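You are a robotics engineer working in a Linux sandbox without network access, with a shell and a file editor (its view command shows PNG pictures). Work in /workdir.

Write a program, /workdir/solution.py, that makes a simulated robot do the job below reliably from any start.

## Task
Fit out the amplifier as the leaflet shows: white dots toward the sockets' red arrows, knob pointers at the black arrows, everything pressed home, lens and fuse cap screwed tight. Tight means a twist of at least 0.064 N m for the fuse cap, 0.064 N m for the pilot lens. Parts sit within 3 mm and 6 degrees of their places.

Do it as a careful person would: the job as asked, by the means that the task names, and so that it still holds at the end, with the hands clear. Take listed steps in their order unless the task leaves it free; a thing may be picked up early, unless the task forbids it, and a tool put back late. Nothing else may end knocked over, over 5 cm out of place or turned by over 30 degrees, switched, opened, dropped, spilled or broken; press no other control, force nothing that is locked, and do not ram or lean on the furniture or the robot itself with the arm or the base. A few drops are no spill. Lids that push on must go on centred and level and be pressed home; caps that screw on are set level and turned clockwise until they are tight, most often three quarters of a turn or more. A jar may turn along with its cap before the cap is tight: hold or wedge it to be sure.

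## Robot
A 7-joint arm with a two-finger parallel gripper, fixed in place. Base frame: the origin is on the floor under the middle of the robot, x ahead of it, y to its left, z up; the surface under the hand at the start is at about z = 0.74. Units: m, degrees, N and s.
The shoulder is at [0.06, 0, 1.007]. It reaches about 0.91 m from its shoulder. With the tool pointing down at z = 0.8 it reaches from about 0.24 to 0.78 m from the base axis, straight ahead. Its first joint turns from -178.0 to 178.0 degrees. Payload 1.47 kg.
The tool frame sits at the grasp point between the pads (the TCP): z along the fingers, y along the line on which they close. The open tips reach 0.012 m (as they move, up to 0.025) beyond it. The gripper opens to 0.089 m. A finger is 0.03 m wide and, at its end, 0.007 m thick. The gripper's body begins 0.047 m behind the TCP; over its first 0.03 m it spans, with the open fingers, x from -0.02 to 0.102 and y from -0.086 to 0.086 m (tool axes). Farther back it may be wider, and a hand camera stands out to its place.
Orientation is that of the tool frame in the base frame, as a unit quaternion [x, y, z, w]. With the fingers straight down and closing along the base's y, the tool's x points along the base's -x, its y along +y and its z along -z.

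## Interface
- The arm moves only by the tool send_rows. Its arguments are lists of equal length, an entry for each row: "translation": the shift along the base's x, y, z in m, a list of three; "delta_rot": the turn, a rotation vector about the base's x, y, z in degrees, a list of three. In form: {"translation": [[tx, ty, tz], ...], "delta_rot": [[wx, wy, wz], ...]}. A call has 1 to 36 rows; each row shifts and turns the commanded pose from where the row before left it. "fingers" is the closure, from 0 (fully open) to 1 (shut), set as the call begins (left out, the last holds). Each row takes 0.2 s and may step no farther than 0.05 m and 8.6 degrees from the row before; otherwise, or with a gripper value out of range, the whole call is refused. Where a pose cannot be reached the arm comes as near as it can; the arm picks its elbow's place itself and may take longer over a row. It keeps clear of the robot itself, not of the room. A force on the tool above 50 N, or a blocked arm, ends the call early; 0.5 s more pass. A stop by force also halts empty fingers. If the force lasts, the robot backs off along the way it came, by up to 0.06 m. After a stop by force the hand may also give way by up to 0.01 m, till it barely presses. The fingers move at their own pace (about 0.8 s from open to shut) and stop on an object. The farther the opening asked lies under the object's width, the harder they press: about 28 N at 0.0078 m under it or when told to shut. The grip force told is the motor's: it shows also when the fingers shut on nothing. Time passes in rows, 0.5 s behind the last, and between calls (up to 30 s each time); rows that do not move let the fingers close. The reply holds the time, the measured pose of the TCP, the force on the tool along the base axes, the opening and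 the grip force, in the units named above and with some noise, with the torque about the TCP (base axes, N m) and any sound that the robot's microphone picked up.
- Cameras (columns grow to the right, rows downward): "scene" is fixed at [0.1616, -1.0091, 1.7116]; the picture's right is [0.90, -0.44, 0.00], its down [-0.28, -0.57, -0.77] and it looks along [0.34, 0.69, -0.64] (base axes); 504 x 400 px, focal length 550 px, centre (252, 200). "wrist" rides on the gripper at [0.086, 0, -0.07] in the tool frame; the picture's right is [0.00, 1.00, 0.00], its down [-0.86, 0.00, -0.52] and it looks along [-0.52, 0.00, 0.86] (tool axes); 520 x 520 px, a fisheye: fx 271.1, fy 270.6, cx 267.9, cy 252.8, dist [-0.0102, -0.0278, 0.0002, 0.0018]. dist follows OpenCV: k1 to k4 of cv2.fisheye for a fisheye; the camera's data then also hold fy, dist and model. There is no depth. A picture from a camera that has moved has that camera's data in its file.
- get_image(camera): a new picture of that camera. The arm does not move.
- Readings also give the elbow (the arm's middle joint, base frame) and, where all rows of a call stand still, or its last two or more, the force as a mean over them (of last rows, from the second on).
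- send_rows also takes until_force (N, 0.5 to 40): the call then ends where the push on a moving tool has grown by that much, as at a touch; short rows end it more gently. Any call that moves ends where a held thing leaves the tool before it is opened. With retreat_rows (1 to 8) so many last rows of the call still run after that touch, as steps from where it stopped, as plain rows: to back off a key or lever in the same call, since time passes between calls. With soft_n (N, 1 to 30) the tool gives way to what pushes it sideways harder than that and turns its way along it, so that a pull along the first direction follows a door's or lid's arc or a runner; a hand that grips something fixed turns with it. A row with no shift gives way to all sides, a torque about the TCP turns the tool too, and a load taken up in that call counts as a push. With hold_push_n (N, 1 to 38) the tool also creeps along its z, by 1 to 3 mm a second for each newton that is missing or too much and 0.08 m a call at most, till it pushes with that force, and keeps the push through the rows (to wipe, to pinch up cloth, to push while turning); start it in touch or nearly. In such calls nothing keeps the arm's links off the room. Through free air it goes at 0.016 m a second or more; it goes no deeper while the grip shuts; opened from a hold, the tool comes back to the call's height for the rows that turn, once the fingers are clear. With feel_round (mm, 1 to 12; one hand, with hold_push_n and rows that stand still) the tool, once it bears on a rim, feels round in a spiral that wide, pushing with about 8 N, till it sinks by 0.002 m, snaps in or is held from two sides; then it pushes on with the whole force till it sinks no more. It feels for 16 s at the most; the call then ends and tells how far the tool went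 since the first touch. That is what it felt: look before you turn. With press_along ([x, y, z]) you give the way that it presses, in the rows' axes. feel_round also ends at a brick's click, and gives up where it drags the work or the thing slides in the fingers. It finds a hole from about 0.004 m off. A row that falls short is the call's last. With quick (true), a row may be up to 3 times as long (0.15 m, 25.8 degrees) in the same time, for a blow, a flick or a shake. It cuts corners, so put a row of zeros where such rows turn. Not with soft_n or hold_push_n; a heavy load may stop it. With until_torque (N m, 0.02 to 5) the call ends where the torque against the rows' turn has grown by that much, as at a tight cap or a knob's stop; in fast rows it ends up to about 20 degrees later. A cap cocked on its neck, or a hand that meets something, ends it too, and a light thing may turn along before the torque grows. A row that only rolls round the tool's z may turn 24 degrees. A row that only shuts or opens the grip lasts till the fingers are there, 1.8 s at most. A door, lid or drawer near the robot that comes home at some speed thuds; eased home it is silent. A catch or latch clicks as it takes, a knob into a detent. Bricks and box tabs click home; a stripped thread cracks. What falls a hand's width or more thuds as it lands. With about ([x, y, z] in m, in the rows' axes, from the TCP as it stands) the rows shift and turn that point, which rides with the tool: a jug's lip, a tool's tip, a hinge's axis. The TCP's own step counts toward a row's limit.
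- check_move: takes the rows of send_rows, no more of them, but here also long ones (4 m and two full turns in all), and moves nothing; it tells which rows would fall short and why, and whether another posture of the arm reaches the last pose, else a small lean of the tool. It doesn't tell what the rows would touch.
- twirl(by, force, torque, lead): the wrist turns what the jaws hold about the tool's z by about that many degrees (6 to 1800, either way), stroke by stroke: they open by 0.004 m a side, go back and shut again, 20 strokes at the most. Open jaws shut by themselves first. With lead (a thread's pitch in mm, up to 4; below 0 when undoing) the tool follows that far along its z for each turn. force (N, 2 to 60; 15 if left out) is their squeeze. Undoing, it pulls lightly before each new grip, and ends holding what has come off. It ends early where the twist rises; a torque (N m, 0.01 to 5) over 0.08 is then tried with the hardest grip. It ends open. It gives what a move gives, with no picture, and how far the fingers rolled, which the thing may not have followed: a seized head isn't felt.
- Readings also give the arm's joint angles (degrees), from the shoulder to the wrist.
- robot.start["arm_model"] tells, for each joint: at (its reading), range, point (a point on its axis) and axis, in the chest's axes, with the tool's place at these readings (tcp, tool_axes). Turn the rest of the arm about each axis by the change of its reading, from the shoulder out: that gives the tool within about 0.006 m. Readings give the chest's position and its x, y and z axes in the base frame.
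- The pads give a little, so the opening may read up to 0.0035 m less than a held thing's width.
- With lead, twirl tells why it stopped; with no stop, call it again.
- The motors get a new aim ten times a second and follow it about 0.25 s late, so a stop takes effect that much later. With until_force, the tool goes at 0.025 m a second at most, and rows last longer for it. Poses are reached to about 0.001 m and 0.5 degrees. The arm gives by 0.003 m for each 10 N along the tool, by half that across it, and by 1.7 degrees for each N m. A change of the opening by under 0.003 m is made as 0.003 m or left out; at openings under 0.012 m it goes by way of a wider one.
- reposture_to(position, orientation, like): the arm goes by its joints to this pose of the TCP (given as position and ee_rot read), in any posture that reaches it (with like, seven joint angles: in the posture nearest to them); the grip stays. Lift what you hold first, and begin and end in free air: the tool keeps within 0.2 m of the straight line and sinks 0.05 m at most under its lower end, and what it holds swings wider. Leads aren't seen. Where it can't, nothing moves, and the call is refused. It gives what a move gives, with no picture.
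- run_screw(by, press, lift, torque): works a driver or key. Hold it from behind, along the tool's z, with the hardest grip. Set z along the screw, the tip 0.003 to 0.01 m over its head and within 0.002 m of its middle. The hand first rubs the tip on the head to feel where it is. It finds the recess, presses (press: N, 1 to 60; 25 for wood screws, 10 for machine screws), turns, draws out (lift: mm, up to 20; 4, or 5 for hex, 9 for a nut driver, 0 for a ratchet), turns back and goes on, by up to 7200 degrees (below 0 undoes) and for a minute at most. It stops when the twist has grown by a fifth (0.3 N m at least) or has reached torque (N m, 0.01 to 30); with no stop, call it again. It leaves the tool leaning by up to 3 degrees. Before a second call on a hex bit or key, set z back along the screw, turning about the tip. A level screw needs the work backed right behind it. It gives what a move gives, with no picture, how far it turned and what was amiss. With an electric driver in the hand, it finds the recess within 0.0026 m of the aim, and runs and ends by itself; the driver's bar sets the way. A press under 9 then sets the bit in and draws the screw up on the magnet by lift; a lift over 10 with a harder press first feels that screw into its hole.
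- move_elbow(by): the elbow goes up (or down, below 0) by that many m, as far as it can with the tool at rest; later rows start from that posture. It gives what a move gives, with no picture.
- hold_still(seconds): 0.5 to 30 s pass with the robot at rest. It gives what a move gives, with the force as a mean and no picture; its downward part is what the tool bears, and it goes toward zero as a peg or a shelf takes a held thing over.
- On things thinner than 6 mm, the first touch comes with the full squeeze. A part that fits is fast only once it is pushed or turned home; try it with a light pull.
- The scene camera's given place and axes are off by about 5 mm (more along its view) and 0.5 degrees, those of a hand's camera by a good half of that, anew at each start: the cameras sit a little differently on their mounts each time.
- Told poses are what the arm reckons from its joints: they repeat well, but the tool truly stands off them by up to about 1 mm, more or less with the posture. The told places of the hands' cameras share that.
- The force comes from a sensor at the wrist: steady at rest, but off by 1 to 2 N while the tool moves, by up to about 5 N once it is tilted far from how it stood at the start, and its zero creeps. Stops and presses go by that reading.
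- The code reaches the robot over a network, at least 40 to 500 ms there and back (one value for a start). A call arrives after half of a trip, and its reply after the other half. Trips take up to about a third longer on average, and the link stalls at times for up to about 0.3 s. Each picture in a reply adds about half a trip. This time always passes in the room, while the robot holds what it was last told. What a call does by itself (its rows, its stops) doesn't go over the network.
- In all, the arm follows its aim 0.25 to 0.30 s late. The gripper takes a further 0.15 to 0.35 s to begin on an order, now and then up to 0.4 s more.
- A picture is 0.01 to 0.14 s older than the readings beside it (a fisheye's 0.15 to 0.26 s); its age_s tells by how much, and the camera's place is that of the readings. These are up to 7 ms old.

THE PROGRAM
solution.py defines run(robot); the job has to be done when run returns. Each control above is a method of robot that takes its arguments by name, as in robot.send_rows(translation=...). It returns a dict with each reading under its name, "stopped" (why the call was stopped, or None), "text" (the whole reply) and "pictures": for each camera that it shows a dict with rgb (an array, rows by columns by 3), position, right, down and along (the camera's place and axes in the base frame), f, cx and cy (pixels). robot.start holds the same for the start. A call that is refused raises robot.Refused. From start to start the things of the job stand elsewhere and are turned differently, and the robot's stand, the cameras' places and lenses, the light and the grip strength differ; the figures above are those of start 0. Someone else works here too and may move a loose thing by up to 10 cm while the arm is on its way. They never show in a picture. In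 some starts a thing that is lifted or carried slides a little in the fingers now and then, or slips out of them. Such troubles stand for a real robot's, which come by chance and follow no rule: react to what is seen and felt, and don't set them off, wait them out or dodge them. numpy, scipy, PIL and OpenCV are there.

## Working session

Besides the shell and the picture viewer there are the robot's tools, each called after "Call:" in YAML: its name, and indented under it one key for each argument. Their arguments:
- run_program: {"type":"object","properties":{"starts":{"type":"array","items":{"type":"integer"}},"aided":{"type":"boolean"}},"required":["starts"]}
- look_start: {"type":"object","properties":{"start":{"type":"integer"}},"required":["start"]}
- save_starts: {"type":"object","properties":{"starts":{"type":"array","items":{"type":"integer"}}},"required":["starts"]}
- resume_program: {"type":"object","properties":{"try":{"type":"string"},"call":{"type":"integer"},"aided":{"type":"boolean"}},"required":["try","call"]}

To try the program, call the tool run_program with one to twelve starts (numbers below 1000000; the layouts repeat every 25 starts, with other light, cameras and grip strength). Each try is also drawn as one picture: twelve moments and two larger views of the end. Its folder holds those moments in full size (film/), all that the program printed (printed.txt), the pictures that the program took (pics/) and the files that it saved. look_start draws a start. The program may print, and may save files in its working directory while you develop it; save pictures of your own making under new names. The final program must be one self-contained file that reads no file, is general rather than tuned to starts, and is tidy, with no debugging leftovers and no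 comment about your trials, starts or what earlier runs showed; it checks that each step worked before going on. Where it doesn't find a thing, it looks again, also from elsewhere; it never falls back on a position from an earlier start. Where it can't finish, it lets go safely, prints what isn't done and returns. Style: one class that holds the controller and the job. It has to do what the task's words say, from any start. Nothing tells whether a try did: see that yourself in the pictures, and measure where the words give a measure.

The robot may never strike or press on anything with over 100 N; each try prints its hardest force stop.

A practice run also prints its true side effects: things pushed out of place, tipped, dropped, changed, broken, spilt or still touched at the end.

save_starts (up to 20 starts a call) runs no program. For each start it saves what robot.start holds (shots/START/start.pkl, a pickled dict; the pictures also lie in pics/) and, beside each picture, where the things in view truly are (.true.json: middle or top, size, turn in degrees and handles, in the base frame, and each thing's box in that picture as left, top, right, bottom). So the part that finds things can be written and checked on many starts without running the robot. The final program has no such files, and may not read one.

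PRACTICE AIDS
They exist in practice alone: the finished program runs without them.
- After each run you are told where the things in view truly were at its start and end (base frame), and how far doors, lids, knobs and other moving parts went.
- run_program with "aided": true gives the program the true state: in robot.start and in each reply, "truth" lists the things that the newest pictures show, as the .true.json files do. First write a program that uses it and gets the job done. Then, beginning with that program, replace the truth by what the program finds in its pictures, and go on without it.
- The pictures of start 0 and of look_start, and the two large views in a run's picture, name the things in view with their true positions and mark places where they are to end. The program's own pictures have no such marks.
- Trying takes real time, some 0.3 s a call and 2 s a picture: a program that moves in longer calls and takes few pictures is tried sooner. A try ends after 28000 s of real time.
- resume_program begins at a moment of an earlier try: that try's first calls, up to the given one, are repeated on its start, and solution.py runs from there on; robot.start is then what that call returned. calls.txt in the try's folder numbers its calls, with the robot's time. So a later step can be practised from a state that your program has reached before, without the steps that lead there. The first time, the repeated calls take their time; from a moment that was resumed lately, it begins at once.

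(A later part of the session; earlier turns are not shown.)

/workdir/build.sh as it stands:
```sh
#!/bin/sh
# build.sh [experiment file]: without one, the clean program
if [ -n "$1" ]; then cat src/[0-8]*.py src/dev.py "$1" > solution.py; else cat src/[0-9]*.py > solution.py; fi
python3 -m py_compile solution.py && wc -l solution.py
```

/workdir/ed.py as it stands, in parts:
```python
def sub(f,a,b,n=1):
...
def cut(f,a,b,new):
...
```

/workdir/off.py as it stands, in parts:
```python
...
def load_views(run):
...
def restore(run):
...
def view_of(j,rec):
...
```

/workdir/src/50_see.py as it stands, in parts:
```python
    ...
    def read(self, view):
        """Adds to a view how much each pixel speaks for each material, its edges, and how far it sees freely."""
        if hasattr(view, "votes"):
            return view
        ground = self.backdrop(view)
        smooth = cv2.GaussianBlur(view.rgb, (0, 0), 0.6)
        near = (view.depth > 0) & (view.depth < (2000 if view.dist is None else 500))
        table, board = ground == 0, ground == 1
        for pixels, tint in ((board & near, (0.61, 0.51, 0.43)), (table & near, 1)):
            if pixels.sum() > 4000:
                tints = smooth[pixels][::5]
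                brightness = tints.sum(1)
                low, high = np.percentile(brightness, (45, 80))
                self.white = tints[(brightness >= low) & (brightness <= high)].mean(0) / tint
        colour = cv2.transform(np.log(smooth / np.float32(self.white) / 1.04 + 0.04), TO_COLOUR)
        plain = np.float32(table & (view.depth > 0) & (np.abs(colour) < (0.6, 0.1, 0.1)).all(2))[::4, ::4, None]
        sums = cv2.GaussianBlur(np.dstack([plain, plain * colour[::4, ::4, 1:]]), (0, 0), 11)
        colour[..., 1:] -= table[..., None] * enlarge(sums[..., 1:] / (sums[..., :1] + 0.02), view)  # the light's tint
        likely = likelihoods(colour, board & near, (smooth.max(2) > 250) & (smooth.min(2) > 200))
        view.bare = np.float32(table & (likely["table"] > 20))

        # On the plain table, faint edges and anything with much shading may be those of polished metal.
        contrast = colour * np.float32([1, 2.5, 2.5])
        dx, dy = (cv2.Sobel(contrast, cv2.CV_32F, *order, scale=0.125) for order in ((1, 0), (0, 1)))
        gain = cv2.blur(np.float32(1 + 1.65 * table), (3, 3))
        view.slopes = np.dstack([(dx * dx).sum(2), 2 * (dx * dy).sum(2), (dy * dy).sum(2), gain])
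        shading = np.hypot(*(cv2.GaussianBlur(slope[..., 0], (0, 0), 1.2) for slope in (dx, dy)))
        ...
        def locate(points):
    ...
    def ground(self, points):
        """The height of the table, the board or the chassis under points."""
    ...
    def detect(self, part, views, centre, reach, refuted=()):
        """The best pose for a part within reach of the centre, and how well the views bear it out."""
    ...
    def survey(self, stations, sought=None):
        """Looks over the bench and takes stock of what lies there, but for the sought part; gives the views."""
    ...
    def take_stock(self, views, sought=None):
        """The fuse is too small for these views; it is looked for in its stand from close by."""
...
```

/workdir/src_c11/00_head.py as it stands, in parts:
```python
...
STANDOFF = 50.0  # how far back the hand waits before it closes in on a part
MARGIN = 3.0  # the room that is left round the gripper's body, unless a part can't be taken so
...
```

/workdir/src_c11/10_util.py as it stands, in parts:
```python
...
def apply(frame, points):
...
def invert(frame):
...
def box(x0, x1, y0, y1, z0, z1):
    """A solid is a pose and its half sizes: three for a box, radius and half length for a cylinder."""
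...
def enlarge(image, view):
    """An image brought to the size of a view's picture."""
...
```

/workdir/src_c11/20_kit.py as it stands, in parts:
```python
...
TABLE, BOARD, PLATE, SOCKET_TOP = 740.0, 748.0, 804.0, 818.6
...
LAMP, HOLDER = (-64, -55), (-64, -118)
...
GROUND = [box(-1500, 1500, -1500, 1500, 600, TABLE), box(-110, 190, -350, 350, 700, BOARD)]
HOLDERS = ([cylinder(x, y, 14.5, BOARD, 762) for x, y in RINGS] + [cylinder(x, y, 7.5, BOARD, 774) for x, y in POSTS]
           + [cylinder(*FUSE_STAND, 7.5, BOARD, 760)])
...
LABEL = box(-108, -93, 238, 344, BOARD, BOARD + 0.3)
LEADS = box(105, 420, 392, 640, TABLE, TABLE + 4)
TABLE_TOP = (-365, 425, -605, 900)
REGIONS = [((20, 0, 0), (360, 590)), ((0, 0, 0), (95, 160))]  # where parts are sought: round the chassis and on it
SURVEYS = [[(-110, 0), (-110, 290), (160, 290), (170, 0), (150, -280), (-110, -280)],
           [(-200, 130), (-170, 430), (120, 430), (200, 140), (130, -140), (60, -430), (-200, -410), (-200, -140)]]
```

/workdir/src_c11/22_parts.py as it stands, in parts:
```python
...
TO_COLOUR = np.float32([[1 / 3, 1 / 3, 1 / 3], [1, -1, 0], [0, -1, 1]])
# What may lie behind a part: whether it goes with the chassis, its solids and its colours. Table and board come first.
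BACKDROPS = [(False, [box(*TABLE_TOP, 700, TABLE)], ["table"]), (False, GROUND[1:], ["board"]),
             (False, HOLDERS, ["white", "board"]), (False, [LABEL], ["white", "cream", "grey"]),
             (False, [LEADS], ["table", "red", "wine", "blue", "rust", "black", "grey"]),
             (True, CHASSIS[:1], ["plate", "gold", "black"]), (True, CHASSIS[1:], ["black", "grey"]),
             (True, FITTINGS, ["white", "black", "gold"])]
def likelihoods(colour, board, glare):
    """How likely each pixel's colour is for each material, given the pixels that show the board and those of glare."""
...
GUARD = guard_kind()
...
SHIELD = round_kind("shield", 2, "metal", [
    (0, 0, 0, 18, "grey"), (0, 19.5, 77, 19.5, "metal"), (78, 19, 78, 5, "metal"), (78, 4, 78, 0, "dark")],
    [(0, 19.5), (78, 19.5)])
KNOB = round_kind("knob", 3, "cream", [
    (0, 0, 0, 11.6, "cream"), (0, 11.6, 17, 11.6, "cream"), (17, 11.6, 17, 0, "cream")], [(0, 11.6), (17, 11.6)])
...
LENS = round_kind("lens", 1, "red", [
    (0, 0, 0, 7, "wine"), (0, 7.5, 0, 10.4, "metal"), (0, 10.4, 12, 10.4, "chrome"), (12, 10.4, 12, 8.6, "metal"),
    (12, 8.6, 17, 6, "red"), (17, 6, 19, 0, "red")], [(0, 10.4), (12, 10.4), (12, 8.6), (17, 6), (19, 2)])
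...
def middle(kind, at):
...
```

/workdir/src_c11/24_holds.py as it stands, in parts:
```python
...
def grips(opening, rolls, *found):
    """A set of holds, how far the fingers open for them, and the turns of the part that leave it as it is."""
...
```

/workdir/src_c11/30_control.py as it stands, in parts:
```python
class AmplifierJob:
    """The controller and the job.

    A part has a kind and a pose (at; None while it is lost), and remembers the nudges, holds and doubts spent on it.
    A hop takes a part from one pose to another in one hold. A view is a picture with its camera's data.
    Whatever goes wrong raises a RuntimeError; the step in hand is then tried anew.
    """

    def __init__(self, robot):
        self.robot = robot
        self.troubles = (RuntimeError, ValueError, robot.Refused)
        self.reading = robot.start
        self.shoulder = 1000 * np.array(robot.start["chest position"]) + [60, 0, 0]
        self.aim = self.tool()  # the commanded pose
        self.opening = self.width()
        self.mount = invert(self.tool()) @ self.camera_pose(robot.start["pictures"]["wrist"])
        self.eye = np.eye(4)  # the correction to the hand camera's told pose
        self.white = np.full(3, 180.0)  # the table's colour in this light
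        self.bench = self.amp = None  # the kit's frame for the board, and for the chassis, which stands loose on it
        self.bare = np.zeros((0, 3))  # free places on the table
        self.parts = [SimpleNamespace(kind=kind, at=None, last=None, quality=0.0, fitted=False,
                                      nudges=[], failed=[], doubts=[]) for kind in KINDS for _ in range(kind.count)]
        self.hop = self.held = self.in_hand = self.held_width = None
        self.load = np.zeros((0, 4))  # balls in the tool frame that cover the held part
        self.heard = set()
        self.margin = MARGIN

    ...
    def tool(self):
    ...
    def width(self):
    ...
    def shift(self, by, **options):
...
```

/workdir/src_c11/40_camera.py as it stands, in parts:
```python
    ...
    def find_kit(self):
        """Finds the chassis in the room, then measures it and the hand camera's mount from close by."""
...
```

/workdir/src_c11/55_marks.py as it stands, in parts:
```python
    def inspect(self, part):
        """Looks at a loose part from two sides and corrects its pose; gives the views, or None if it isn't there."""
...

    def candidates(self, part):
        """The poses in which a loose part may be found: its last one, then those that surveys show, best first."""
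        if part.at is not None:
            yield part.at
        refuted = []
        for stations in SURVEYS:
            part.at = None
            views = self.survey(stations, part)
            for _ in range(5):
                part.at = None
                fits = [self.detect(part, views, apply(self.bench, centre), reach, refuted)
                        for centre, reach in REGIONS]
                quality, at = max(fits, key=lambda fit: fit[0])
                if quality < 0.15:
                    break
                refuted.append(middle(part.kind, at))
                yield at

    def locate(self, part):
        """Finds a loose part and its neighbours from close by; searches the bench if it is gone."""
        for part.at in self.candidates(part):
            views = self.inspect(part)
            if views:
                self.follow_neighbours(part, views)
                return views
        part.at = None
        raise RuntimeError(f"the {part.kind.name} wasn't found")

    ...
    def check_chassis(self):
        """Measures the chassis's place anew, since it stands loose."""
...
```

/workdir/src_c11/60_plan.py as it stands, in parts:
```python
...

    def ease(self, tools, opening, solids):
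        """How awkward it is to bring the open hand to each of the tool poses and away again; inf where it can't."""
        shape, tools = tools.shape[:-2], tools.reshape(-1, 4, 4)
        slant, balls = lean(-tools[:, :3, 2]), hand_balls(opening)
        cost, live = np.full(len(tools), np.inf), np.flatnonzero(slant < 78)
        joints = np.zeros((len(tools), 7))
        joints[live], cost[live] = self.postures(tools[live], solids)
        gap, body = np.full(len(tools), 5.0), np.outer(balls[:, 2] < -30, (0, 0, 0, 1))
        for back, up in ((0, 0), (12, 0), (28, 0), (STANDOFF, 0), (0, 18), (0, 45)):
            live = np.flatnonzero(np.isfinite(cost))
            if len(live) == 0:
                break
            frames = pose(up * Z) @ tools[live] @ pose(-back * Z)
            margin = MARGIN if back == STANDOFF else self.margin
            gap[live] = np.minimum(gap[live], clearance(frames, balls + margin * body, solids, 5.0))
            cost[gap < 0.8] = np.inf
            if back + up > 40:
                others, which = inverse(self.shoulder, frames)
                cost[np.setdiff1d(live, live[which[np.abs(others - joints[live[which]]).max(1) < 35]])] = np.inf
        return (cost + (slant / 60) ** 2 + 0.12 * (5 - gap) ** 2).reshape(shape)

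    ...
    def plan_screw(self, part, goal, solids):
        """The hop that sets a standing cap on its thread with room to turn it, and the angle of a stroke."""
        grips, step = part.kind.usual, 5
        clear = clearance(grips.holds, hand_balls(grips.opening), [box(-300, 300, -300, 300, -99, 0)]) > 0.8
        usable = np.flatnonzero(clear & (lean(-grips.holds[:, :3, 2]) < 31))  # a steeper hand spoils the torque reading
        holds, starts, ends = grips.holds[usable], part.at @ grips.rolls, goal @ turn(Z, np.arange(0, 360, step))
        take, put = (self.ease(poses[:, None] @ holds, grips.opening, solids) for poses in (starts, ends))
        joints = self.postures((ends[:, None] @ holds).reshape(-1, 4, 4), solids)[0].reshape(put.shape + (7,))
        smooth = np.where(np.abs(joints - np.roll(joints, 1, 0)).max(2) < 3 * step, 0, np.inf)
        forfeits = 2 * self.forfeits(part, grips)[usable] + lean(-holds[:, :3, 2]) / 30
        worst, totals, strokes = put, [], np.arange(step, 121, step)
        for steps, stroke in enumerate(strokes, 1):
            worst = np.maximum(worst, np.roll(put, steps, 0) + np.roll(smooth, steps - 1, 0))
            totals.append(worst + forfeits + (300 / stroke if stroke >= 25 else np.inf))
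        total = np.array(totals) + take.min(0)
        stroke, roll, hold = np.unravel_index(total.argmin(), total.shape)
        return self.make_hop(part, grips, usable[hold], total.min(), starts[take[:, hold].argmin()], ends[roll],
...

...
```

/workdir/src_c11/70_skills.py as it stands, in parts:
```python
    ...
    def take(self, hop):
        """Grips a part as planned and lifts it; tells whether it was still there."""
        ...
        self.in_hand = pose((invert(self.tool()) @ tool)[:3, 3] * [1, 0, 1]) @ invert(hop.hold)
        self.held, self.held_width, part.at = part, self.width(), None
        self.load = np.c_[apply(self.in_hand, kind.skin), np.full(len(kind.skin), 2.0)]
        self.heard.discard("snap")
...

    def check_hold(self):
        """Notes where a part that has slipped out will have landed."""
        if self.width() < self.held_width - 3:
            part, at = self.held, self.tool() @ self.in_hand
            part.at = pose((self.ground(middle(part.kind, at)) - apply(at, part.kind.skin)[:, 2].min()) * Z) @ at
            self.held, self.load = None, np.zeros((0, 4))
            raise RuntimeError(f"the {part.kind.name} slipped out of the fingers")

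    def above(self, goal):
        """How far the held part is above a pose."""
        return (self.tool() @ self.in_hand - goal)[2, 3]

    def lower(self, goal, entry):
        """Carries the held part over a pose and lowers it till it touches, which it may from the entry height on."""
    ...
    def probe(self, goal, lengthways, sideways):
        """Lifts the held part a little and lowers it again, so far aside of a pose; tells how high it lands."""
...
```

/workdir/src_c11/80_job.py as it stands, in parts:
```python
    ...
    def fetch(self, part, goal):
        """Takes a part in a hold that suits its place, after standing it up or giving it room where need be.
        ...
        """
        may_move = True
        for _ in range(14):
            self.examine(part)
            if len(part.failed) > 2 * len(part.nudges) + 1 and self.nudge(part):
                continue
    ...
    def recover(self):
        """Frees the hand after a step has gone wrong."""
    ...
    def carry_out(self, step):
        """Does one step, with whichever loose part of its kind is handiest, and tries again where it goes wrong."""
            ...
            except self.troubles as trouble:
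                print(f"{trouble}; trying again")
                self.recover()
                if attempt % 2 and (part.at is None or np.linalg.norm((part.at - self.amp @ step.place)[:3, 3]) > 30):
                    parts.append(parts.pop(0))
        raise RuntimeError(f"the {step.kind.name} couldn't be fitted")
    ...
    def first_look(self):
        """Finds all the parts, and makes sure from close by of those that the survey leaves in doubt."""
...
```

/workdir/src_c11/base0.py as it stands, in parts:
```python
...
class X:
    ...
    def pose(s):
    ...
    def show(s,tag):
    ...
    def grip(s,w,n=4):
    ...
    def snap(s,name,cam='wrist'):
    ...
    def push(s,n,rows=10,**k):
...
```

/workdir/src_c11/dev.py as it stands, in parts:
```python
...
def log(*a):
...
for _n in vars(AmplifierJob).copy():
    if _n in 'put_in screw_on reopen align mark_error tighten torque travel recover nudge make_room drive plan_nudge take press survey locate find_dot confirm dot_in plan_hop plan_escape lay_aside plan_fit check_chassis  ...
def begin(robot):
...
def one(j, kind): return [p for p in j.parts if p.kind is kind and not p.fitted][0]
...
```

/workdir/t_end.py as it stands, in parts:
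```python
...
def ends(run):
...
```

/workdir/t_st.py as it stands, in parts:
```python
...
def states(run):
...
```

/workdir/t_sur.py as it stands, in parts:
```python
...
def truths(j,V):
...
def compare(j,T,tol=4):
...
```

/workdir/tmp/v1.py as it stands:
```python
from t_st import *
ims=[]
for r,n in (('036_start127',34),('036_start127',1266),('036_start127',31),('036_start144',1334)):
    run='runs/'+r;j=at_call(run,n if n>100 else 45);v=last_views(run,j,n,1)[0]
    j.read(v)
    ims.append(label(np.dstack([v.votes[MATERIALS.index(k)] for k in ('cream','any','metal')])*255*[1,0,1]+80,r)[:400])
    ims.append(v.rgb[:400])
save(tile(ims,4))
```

View /workdir/tmp/a.png

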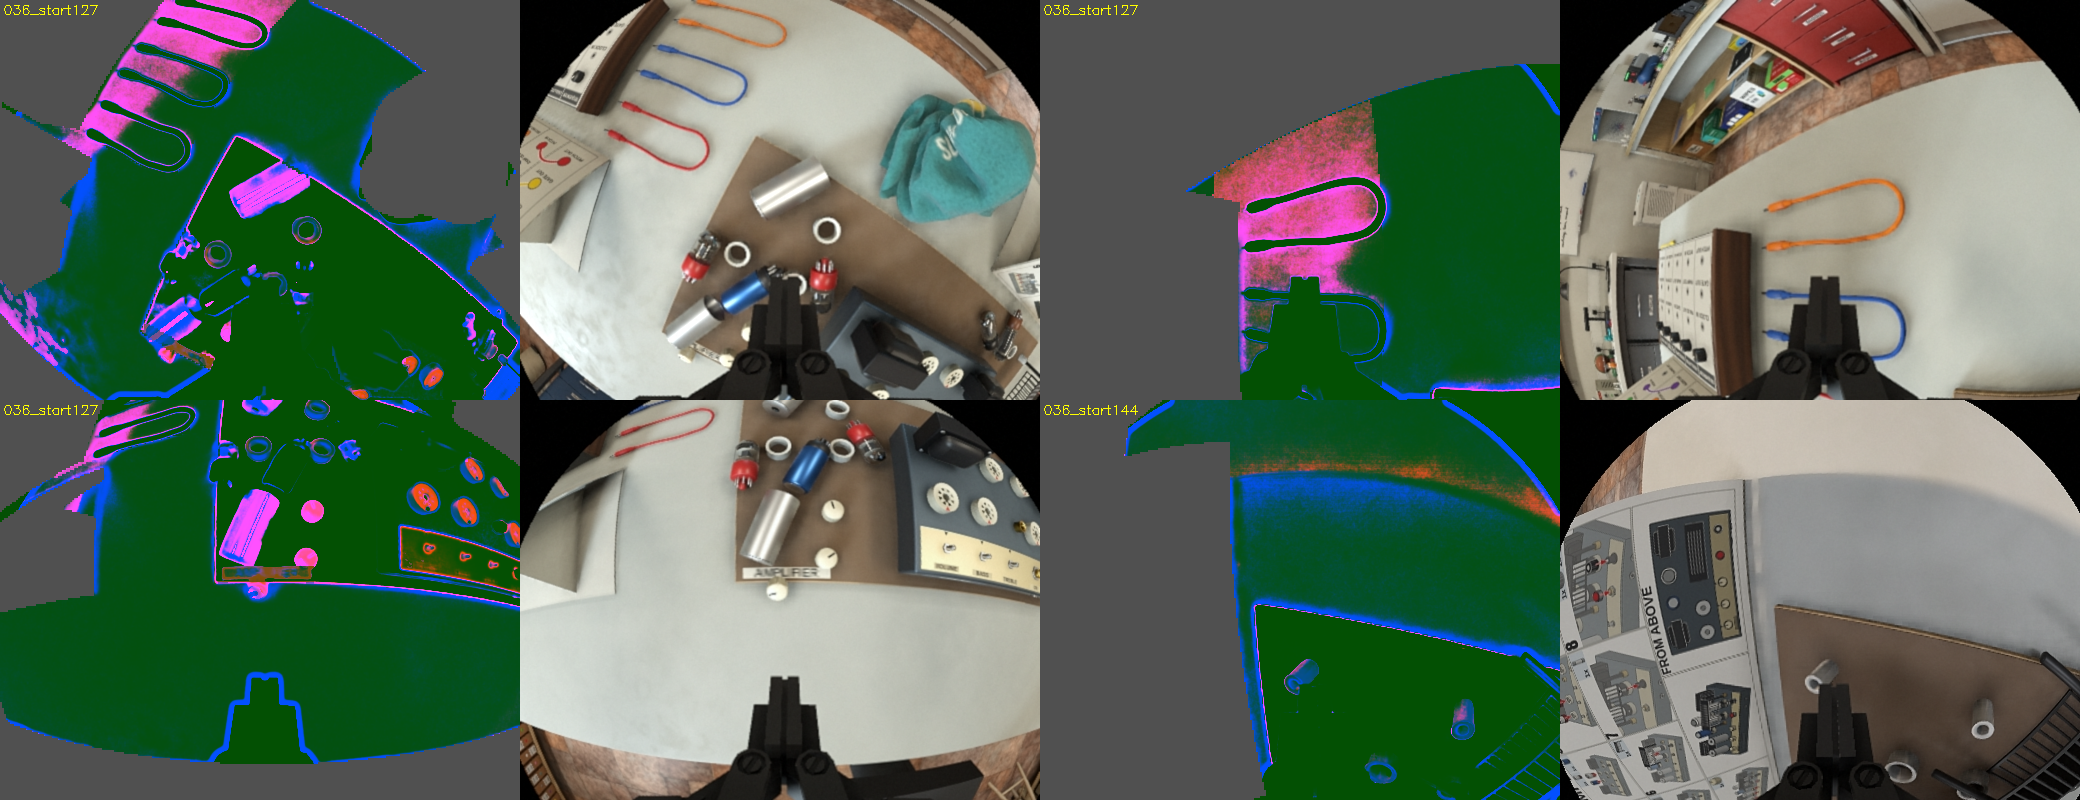

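```bash
cd /workdir && cat > tmp/e1.py <<'E'
from ed import *
sub('22','''# What may lie behind a part: whether it goes with the chassis, its solids and its colours. Table and board come first.
BACKDROPS = [(False, [box(*TABLE_TOP, 700, TABLE)], ["table"]), (False, GROUND[1:], ["board"]),
             (False, HOLDERS, ["white", "board"]), (False, [LABEL], ["white", "cream", "grey"]),
             (False, [LEADS], ["table", "red", "wine", "blue", "rust", "black", "grey"]),
''','''# What may lie behind a part: whether it goes with the chassis, its solids and its colours.
BACKDROPS = [(False, [box(*TABLE_TOP, 700, TABLE)], ["table"]), (False, GROUND[1:], ["board"]),
             (False, [LEADS], ["table", "red", "wine", "blue", "rust", "black", "grey"]),
             (False, HOLDERS, ["white", "board"]), (False, [LABEL], ["white", "cream", "grey"]),
''')
sub('50','''        table, board = ground == 0, ground == 1
''','''        table, board, leads = ground == 0, ground == 1, ground == 2
''')
cut('50','''        plain = np.float32(table &''','''        likely = likelihoods(colour, board & near,''','''        plain = np.float32((table | leads) & (view.depth > 0) & (np.abs(colour) < (0.7, 0.12, 0.14)).all(2))
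        sums = cv2.GaussianBlur(plain[::4, ::4, None] * np.dstack([plain, colour[..., 1:]])[::4, ::4], (0, 0), 11)
        local_tint = enlarge(sums[..., 1:] / (sums[..., :1] + 0.01), view)  # the light's colour varies over the table
        colour[..., 1:] -= (table | leads)[..., None] * local_tint
''')
E
python tmp/e1.py; sed -n 15,28p src/50_see.py; PYTHONPATH=.:$PYTHONPATH python tmp/v1.py
```

```text
                brightness = tints.sum(1)
                low, high = np.percentile(brightness, (45, 80))
                self.white = tints[(brightness >= low) & (brightness <= high)].mean(0) / tint
        colour = cv2.transform(np.log(smooth / np.float32(self.white) / 1.04 + 0.04), TO_COLOUR)
        plain = np.float32((table | leads) & (view.depth > 0) & (np.abs(colour) < (0.7, 0.12, 0.14)).all(2))
        sums = cv2.GaussianBlur(plain[::4, ::4, None] * np.dstack([plain, colour[..., 1:]])[::4, ::4], (0, 0), 11)
        local_tint = enlarge(sums[..., 1:] / (sums[..., :1] + 0.01), view)  # the light's colour varies over the table
        colour[..., 1:] -= (table | leads)[..., None] * local_tint
        likely = likelihoods(colour, board & near, (smooth.max(2) > 250) & (smooth.min(2) > 200))
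        view.bare = np.float32(table & (likely["table"] > 20))

        # On the plain table, faint edges and anything with much shading may be those of polished metal.
        contrast = colour * np.float32([1, 2.5, 2.5])
        dx, dy = (cv2.Sobel(contrast, cv2.CV_32F, *order, scale=0.125) for order in ((1, 0), (0, 1)))
```

View /workdir/tmp/a.png

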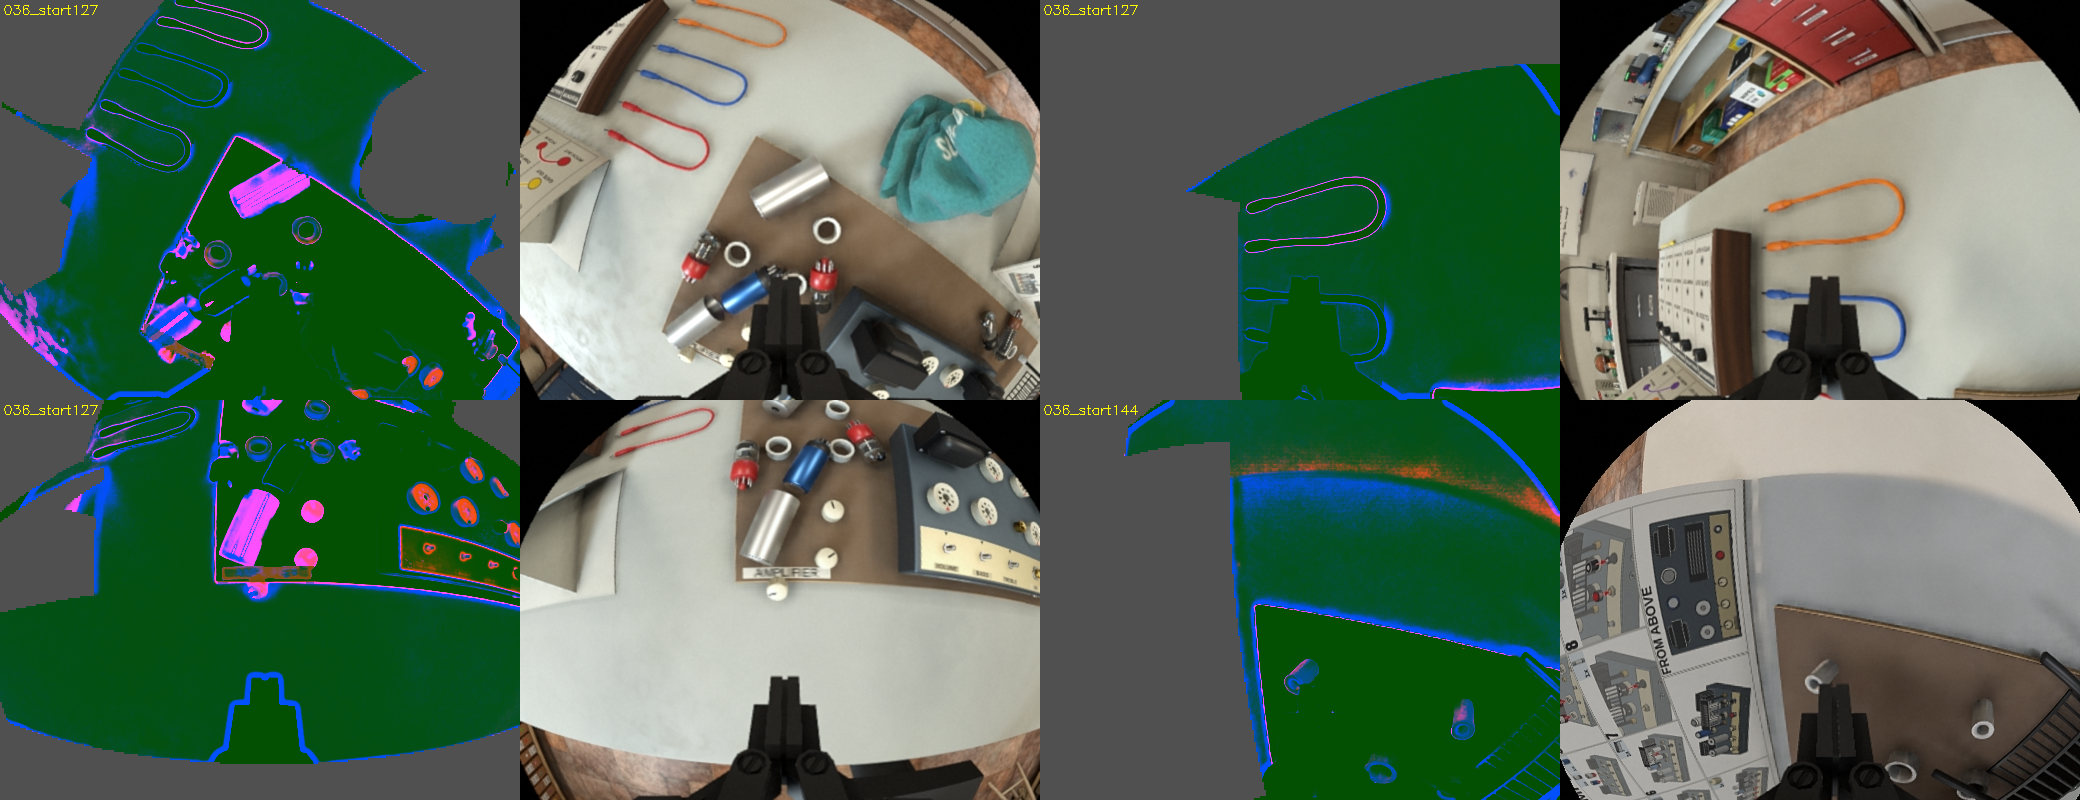

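```bash
cd /workdir && cat > t_res2.py <<'E'
# surveys of full runs against the truth: as logged, and with the present sources
from t_sur import *
from t_st import states
import glob
R=sorted(sum([glob.glob('runs/%s'%a) for a in sys.argv[2:]],[]))
for r in R[int(sys.argv[1])::2]:
    j=restore(r);V=[view_of(j,x) for x in load_views(r)[5:11]];T=truths(j,V)
    s=[s for s in states(r) if s['bare'].size][0]
    for p,d in zip(j.parts,s['parts']): vars(p).update(d)
    old=compare(j,T,8)[:-1];q0=np.mean([p.quality for p in j.parts]);k0=sorted(p.quality for p in j.parts if p.kind in (KNOB,))[0];s0=min(p.quality for p in j.parts if p.kind is SHIELD);b0=len(s['bare'])
    j=restore(r);j.take_stock(V)
    print(r[5:],'dq%+.2f knob %.2f>%.2f shield %.2f>%.2f bare %d>%d'%(np.mean([p.quality for p in j.parts])-q0,k0,min(p.quality for p in j.parts if p.kind is KNOB),s0,min(p.quality for p in j.parts if p.kind is SHIELD),b0,len(j.bare)),old,compare(j,T,8)[:-1],flush=True)
E
(python t_res2.py 0 '036_*' '035_*' '028_*' '027_*' > tmp/r0.txt 2>&1 &); python t_res2.py 1 '036_*' '035_*' '028_*' '027_*' > tmp/r1.txt 2>&1; sleep 20; sort tmp/r0.txt tmp/r1.txt
```

```text
Still running in the background as job /tmp/bash_jobs.1000/c4ec2ea27c02 (pid 15370).
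```

```bash
cd /workdir && cat > tmp/e1.py <<'E'
from ed import *
cut('70','''    def check_hold(self):''','''    def above(self, goal):''','''    def check_hold(self):
        """Makes sure that the part is held as before; notes where one that has slipped out will have landed."""
        if self.width() > self.held_width - 3:
            return
        self.grip(0)
        part, at, self.held_width = self.held, self.tool() @ self.in_hand, self.width()
        if self.held_width > 2.5:
            raise RuntimeError(f"the {part.kind.name} has slid in the fingers")
        part.at = pose((self.ground(middle(part.kind, at)) - apply(at, part.kind.skin)[:, 2].min()) * Z) @ at
        self.held, self.load = None, np.zeros((0, 4))
        raise RuntimeError(f"the {part.kind.name} slipped out of the fingers")

''')
sub('70','''        self.held, self.held_width, part.at = part, self.width(), None
''','''        self.held, self.held_width, part.at, part.misses = part, self.width(), None, 0
''')
sub('30','''quality=0.0, fitted=False,
''','''quality=0.0, fitted=False, misses=0,
''')
sub('30','''    A part has a kind and a pose (at; None while it is lost), and remembers the nudges, holds and doubts spent on it.
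''','''    A part has a kind and a pose (at; None while it is lost), and remembers the nudges, holds and doubts spent on it,
    and how many attempts have gone wrong since it was last in the hand (misses).
''')
cut('55','''    def candidates(self, part):''','''    def locate(self, part):''','''    def matches(self, part, views, refuted):
        """The poses that a survey's views show for a part, best first; each is added to the refuted places."""
        for _ in range(5):
            part.at = None
            fits = [self.detect(part, views, apply(self.bench, centre), reach, refuted) for centre, reach in REGIONS]
            quality, at = max(fits, key=lambda fit: fit[0])
            if quality < 0.15:
                break
            refuted.append(middle(part.kind, at))
            yield at

    def candidates(self, part):
        """The poses in which a loose part may be found: its last one, then those that surveys show."""
        if part.at is not None:
            yield part.at
        refuted = []
        for stations in SURVEYS:
            part.at = None
            yield from self.matches(part, self.survey(stations, part), refuted)

    def reconsider(self, part):
        """What can't be taken may be no part at all: a match elsewhere takes its place, if it is about as good."""
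        at, quality, centre, part.misses = part.at, part.quality, middle(part.kind, part.at), 0
        for part.at in self.matches(part, self.survey(SURVEYS[0], part), [centre]):
            if (self.inspect(part) and part.quality > quality - 0.15
                    and np.linalg.norm(middle(part.kind, part.at) - centre) > 35):
                return
        part.at, part.quality = at, quality

''')
sub('80','''        may_move = True
        for _ in range(14):''','''        may_move = True
        if part.misses > 1 and part.at is not None:
            self.reconsider(part)
        for _ in range(14):''')
sub('80','''                print(f"{trouble}; trying again")
                self.recover()
''','''                print(f"{trouble}; trying again")
                part.misses += 1
                self.recover()
''')
sub('60','''    def ease(self, tools, opening, solids):
        """How awkward it is to bring the open hand to each of the tool poses and away again; inf where it can't."""
''','''    def ease(self, tools, opening, solids, play=0.0):
        """How awkward it is to bring the open hand to each of the tool poses and away again; inf where it can't.

        The play is room that the gripper's body needs on top of its usual margin.
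        """
''')
sub('60','''            margin = MARGIN if back == STANDOFF else self.margin
''','''            margin = play + (MARGIN if back == STANDOFF else self.margin)
''')
sub('60','''        take, put = (self.ease(poses[:, None] @ holds, grips.opening, solids) for poses in (starts, ends))
''','''        take = self.ease(starts[:, None] @ holds, grips.opening, solids)
        put = self.ease(ends[:, None] @ holds, grips.opening, solids, play=3.5)
''')
sub('dev',"'put_in screw_on reopen align","'reconsider put_in screw_on reopen align")
E
cat ed.py; python tmp/e1.py; grep -h -A3 "take fuse hop" runs/036_start125/log.txt | head -3; grep -h "fingers': 1.0" runs/036_start125/log.txt | cut -c1-120| tail -8; grep -h "locate" runs/027_start27/log.txt | tail -5 | cut -c1-150
```

```text
def sub(f,a,b,n=1):
    f='/workdir/src/'+[x for x in __import__('os').listdir('/workdir/src') if x.startswith(f)][0]
    s=open(f).read();assert a in s,(f,a);open(f,'w').write(s.replace(a,b) if n==0 else s.replace(a,b,n))
def cut(f,a,b,new):
    f='/workdir/src/'+[x for x in __import__('os').listdir('/workdir/src') if x.startswith(f)][0]
    s=open(f).read();i=s.index(a);k=s.index(b,i+1) if b else len(s);open(f,'w').write(s[:i]+new+s[k:])
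> take fuse hop(1.2/0.0 final) call 820
   #821 t1607 send_ K[ -57.3 -272.5  827.4] F[-0.3  0.3 -1.1] w18.0/0 {'fingers': 0.798} 
   #822 t1609 swing K[ -39. -287.  922.] q[ -36   29    0   84    5   79 -125] dq0 
   #796 t1569 send_ K[  -8.3 -127.9  936.1] F[ 0.1  0.3 -1.2] w0.0/22 {'fingers': 1.0} 
   #828 t1620 send_ K[ -75.  -210.7  792.4] F[-0.4  0.2 -1.2] w5.9/27 {'fingers': 1.0} 
   #850 t1657 send_ K[ -66.1 -116.8  902.7] F[-0.1  0.1 -1.2] w0.0/23 {'fingers': 1.0} 
   #1007 t1964 send_ K[-74.7 -54.8 883.5] F[-0.3  0.1 -1.3] w0.0/23 {'fingers': 1.0} 
   #1114 t2197 send_ K[ -82.2 -113.5  898. ] F[ 0.5  0.3 -1.7] w0.0/22 {'fingers': 1.0} 
   #1149 t2263 send_ K[-94.4  65.9 861.3] F[ 0.6  0.1 -1.5] w0.0/23 {'fingers': 1.0} 
   #1197 t2343 send_ K[-118.6   96.1  860.6] F[ 0.3  0.1 -1.1] w0.0/22 {'fingers': 1.0} 
   #1265 t2473 send_ K[-117.9  -22.1  861.2] F[ 0.8  0.1 -1.3] w0.0/23 {'fingers': 1.0} 
< locate . K[ -47.8 -309.7  760. ] tilt 0 head 0.0 q0.88 TRUE d[ 0.1  0.4 -0.3] tilt 0 yaw -5.0 ft [0.748, 0.772] 
< locate . K[-26.4 238.1 756.5] tilt 0 head 0.0 q0.83 TRUE d[ 0.4  0.6 -0.8] tilt 0 yaw -74.0 ft [0.748, 0.765] 
< locate . K[-83.2 245.6 756.5] tilt 0 head -0.0 q0.78 TRUE d[ 0.2  0.4 -0.8] tilt 0 yaw -144.0 ft [0.748, 0.765] cpu2
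< locate . K[-120.7  300.2  748.5] tilt 0 head 140.7 q0.67 TRUE d[1.5 0.3 4.2] tilt 29 yaw 20.0 ft [0.739, 0.767] 
< locate . K[-190.4  313.3  748.5] tilt 0 head -15.0 q0.74 TRUE d[0.1 0.2 0.2] tilt 0 yaw 9.0 ft [0.74, 0.757] 
```

```bash
cd /workdir && sleep 30; sort tmp/r0.txt tmp/r1.txt | cut -c1-200; pgrep -f t_res2
```

```text
027_start25 dq-0.00 knob 0.78>0.75 shield 0.74>0.75 bare 154>156 [] ['lens e4 t0/27 q0.68']
027_start26 dq-0.00 knob 0.52>0.52 shield 0.79>0.81 bare 141>143 ['shiel e1 t99/81 q0.86'] ['shiel e2 t99/81 q0.85', 'shiel e1 t97/82 q0.81']
027_start27 dq-0.00 knob 0.59>0.58 shield 0.80>0.80 bare 169>169 [] []
027_start28 dq+0.00 knob 0.85>0.85 shield 0.80>0.79 bare 149>153 ['shiel e10 t90/90 q0.86'] ['shiel e8 t90/90 q0.89', 'lens e1 t24/32 q0.71']
027_start29 dq-0.00 knob 0.57>0.57 shield 0.74>0.74 bare 141>142 [] ['pream e4 t80/93 q0.82']
027_start30 dq-0.00 knob 0.79>0.78 shield 0.73>0.66 bare 146>150 [] []
027_start31 dq+0.00 knob 0.53>0.52 shield 0.77>0.78 bare 145>145 ['capac e25 t90/90 q0.69', 'knob e5 t76/0 q0.86'] ['capac e25 t90/90 q0.69', 'knob e5 t75/0 q0.86', 'power e2 t80/90 q0.70']
027_start32 dq-0.01 knob 0.79>0.73 shield 0.77>0.77 bare 144>149 [] []
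027_start33 dq-0.00 knob 0.69>0.69 shield 0.75>0.72 bare 143>143 ['pream e3 t83/93 q0.84', 'pream e25 t79/93 q0.80'] ['pream e22 t92/93 q0.80', 'knob e5 t79/0 q0.81']
027_start34 dq-0.01 knob 0.79>0.79 shield 0.83>0.83 bare 144>144 ['knob e6 t68/0 q0.84', 'knob e7 t99/0 q0.79'] ['knob e6 t68/0 q0.84', 'knob e6 t99/0 q0.79']
027_start35 dq-0.00 knob 0.76>0.76 shield 0.71>0.72 bare 147>147 ['knob e6 t72/0 q0.82'] ['knob e6 t108/0 q0.83', 'lens e4 t0/27 q0.68']
027_start49 dq-0.00 knob 0.79>0.79 shield 0.83>0.82 bare 137>138 [] ['knob e5 t105/0 q0.79']
028_start36 dq-0.00 knob 0.66>0.63 shield 0.83>0.82 bare 144>144 ['pream e3 t82/93 q0.84', 'pream e4 t79/93 q0.80'] ['knob e6 t108/0 q0.83']
028_start37 dq-0.00 knob 0.81>0.81 shield 0.82>0.82 bare 140>140 ['shiel e4 t96/82 q0.87'] ['knob e2 t15/0 q0.91']
028_start38 dq+0.00 knob 0.64>0.64 shield 0.71>0.69 bare 135>141 [] ['shiel e10 t86/90 q0.69']
028_start39 dq+0.00 knob 0.74>0.74 shield 0.77>0.75 bare 158>164 [] []
028_start40 dq-0.00 knob 0.61>0.61 shield 0.74>0.72 bare 136>140 [] []
028_start41 dq-0.00 knob 0.86>0.86 shield 0.83>0.81 bare 143>147 [] ['shiel e1 t99/81 q0.81']
028_start42 dq+0.00 knob 0.73>0.75 shield 0.70>0.70 bare 146>146 ['recti e6 t76/87 q0.63'] ['recti e6 t77/87 q0.62', 'knob e7 t82/0 q0.75']
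028_start43 dq-0.01 knob 0.66>0.67 shield 0.63>0.63 bare 151>153 [] ['knob e4 t90/0 q0.84']
028_start44 dq-0.00 knob 0.79>0.80 shield 0.77>0.77 bare 141>144 [] []
028_start46 dq+0.00 knob 0.76>0.76 shield 0.65>0.65 bare 148>151 [] ['knob e4 t91/0 q0.76']
028_start47 dq+0.01 knob 0.72>0.71 shield 0.58>0.55 bare 161>163 ['shiel e22 t90/90 q0.67'] ['shiel e13 t90/90 q0.76', 'knob e3 t90/0 q0.71']
028_start48 dq-0.00 knob 0.76>0.76 shield 0.71>0.70 bare 150>152 ['pream e5 t79/93 q0.83', 'shiel e3 t97/81 q0.71'] ['pream e5 t79/93 q0.82', 'shiel e3 t97/81 q0.70', 'knob e2 t90/27 q0.76']
035_start11 dq-0.00 knob 0.78>0.78 shield 0.66>0.64 bare 156>156 [] ['knob e5 t81/0 q0.78']
035_start121 dq+0.00 knob 0.81>0.81 shield 0.67>0.67 bare 151>151 ['knob e4 t92/0 q0.86'] ['knob e4 t92/0 q0.86', 'knob e5 t75/0 q0.81']
035_start122 dq-0.00 knob 0.73>0.69 shield 0.67>0.65 bare 150>150 [] ['shiel e16 t90/90 q0.80', 'knob e3 t87/0 q0.69']
035_start38 dq-0.00 knob 0.61>0.61 shield 0.73>0.71 bare 140>140 [] ['shiel e9 t90/90 q0.71']
035_start39 dq-0.00 knob 0.75>0.75 shield 0.75>0.72 bare 163>165 [] ['shiel e1 t82/100 q0.72']
035_start41 dq-0.01 knob 0.85>0.85 shield 0.82>0.81 bare 137>139 [] ['shiel e0 t99/81 q0.81']
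035_start43 dq-0.00 knob 0.69>0.68 shield 0.61>0.61 bare 154>154 [] []
035_start45 dq-0.00 knob 0.64>0.64 shield 0.58>0.55 bare 150>151 ['pream e5 t78/93 q0.80', 'knob e5 t104/0 q0.70'] ['pream e5 t78/93 q0.80', 'knob e5 t104/0 q0.70', 'lens e4 t0/30 q0.68']
035_start46 dq-0.00 knob 0.77>0.77 shield 0.63>0.63 bare 150>150 [] ['knob e4 t100/0 q0.78']
035_start47 dq-0.00 knob 0.73>0.70 shield 0.58>0.55 bare 164>164 [] ['shiel e15 t90/90 q0.76']
035_start6 dq-0.00 knob 0.56>0.56 shield 0.77>0.77 bare 156>156 [] []
035_start8 dq-0.00 knob 0.68>0.68 shield 0.80>0.78 bare 143>143 [] []
036_start125 dq-0.00 knob 0.78>0.78 shield 0.79>0.78 bare 154>154 [] ['lens e4 t0/27 q0.69']
036_start126 dq-0.00 knob 0.56>0.56 shield 0.79>0.77 bare 144>144 ['shiel e3 t99/80 q0.82'] ['shiel e2 t99/80 q0.81', 'shiel e6 t97/80 q0.77']
036_start127 dq-0.01 knob 0.51>0.51 shield 0.80>0.80 bare 167>170 ['knob e438 t121/0 q0.67'] ['lens e2 t152/139 q0.55']
036_start128 dq-0.00 knob 0.82>0.82 shield 0.77>0.77 bare 156>156 ['shiel e15 t90/90 q0.87', 'knob e4 t100/0 q0.84'] ['shiel e15 t90/90 q0.87', 'knob e4 t100/0 q0.84', 'lens e0 t17/32 q0.70']
036_start129 dq+0.00 knob 0.48>0.47 shield 0.87>0.87 bare 148>151 ['knob e4 t93/0 q0.83'] ['knob e4 t93/0 q0.83', 'lens e4 t0/90 q0.53']
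036_start136 dq-0.00 knob 0.65>0.63 shield 0.83>0.82 bare 144>144 [] ['knob e5 t74/0 q0.83']
036_start137 dq-0.00 knob 0.81>0.80 shield 0.82>0.82 bare 150>150 ['knob e3 t16/0 q0.87'] ['shiel e1 t97/82 q0.88', 'knob e2 t16/0 q0.84', 'knob e4 t96/0 q0.83']
036_start140 dq-0.00 knob 0.54>0.54 shield 0.77>0.75 bare 143>143 [] []
036_start142 dq-0.00 knob 0.73>0.73 shield 0.79>0.77 bare 147>147 ['recti e7 t76/87 q0.65'] ['recti e7 t76/87 q0.65', 'knob e5 t107/0 q0.73']
036_start144 dq-0.00 knob 0.78>0.78 shield 0.75>0.75 bare 140>140 ['knob e3 t91/0 q0.79'] ['knob e3 t91/0 q0.79']
036_start146 dq+0.00 knob 0.81>0.81 shield 0.72>0.71 bare 148>148 [] []
036_start171 dq+0.00 knob 0.81>0.81 shield 0.78>0.77 bare 147>148 [] []
```

```bash
cd /workdir && cat > exp/l1.py <<'E'

def run(robot):
    r, j = begin(robot)
    try:
        j.find_kit(); pickle.dump((j.amp, j.eye), open('cal.pkl', 'wb')); j.first_look()
        steps = j.steps()
        j.carry_out([s for s in steps if s.kind is GUARD][0])
        j.check_chassis()
        s = [s for s in steps if s.kind is LENS][0]
        hop = j.fetch(one(j, LENS), j.amp @ s.place)
        j.lower(hop.end, s.entry)
        def where():
            return (invert(j.amp) @ j.tool() @ j.in_hand)[:3, 3] - (*LAMP, 807)
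        log('P first', where(), hop.stroke)
        for a, b in [(0, 0)] + [(r_ * np.cos(t), r_ * np.sin(t)) for r_, n in ((1.0, 6), (2.0, 8)) for t in np.arange(n) * 2 * np.pi / n]:
            j.shift(4 * Z, step=2)
            j.probe(hop.end, a, b); w = where(); f = np.array(j.reading['force'])
            if j.above(hop.end) > 3.5:
                j.push(8, j.above(hop.end) - 2.5)
            log('P %.1f %.1f' % (a, b), w, f, '>', where(), np.array(j.reading['force']))
        j.shift(40 * Z, step=4)
        j.snap()
    except Exception:
        log(traceback.format_exc()[-900:])
E
sh build.sh exp/l1.py
```

```text
2260 solution.py
```

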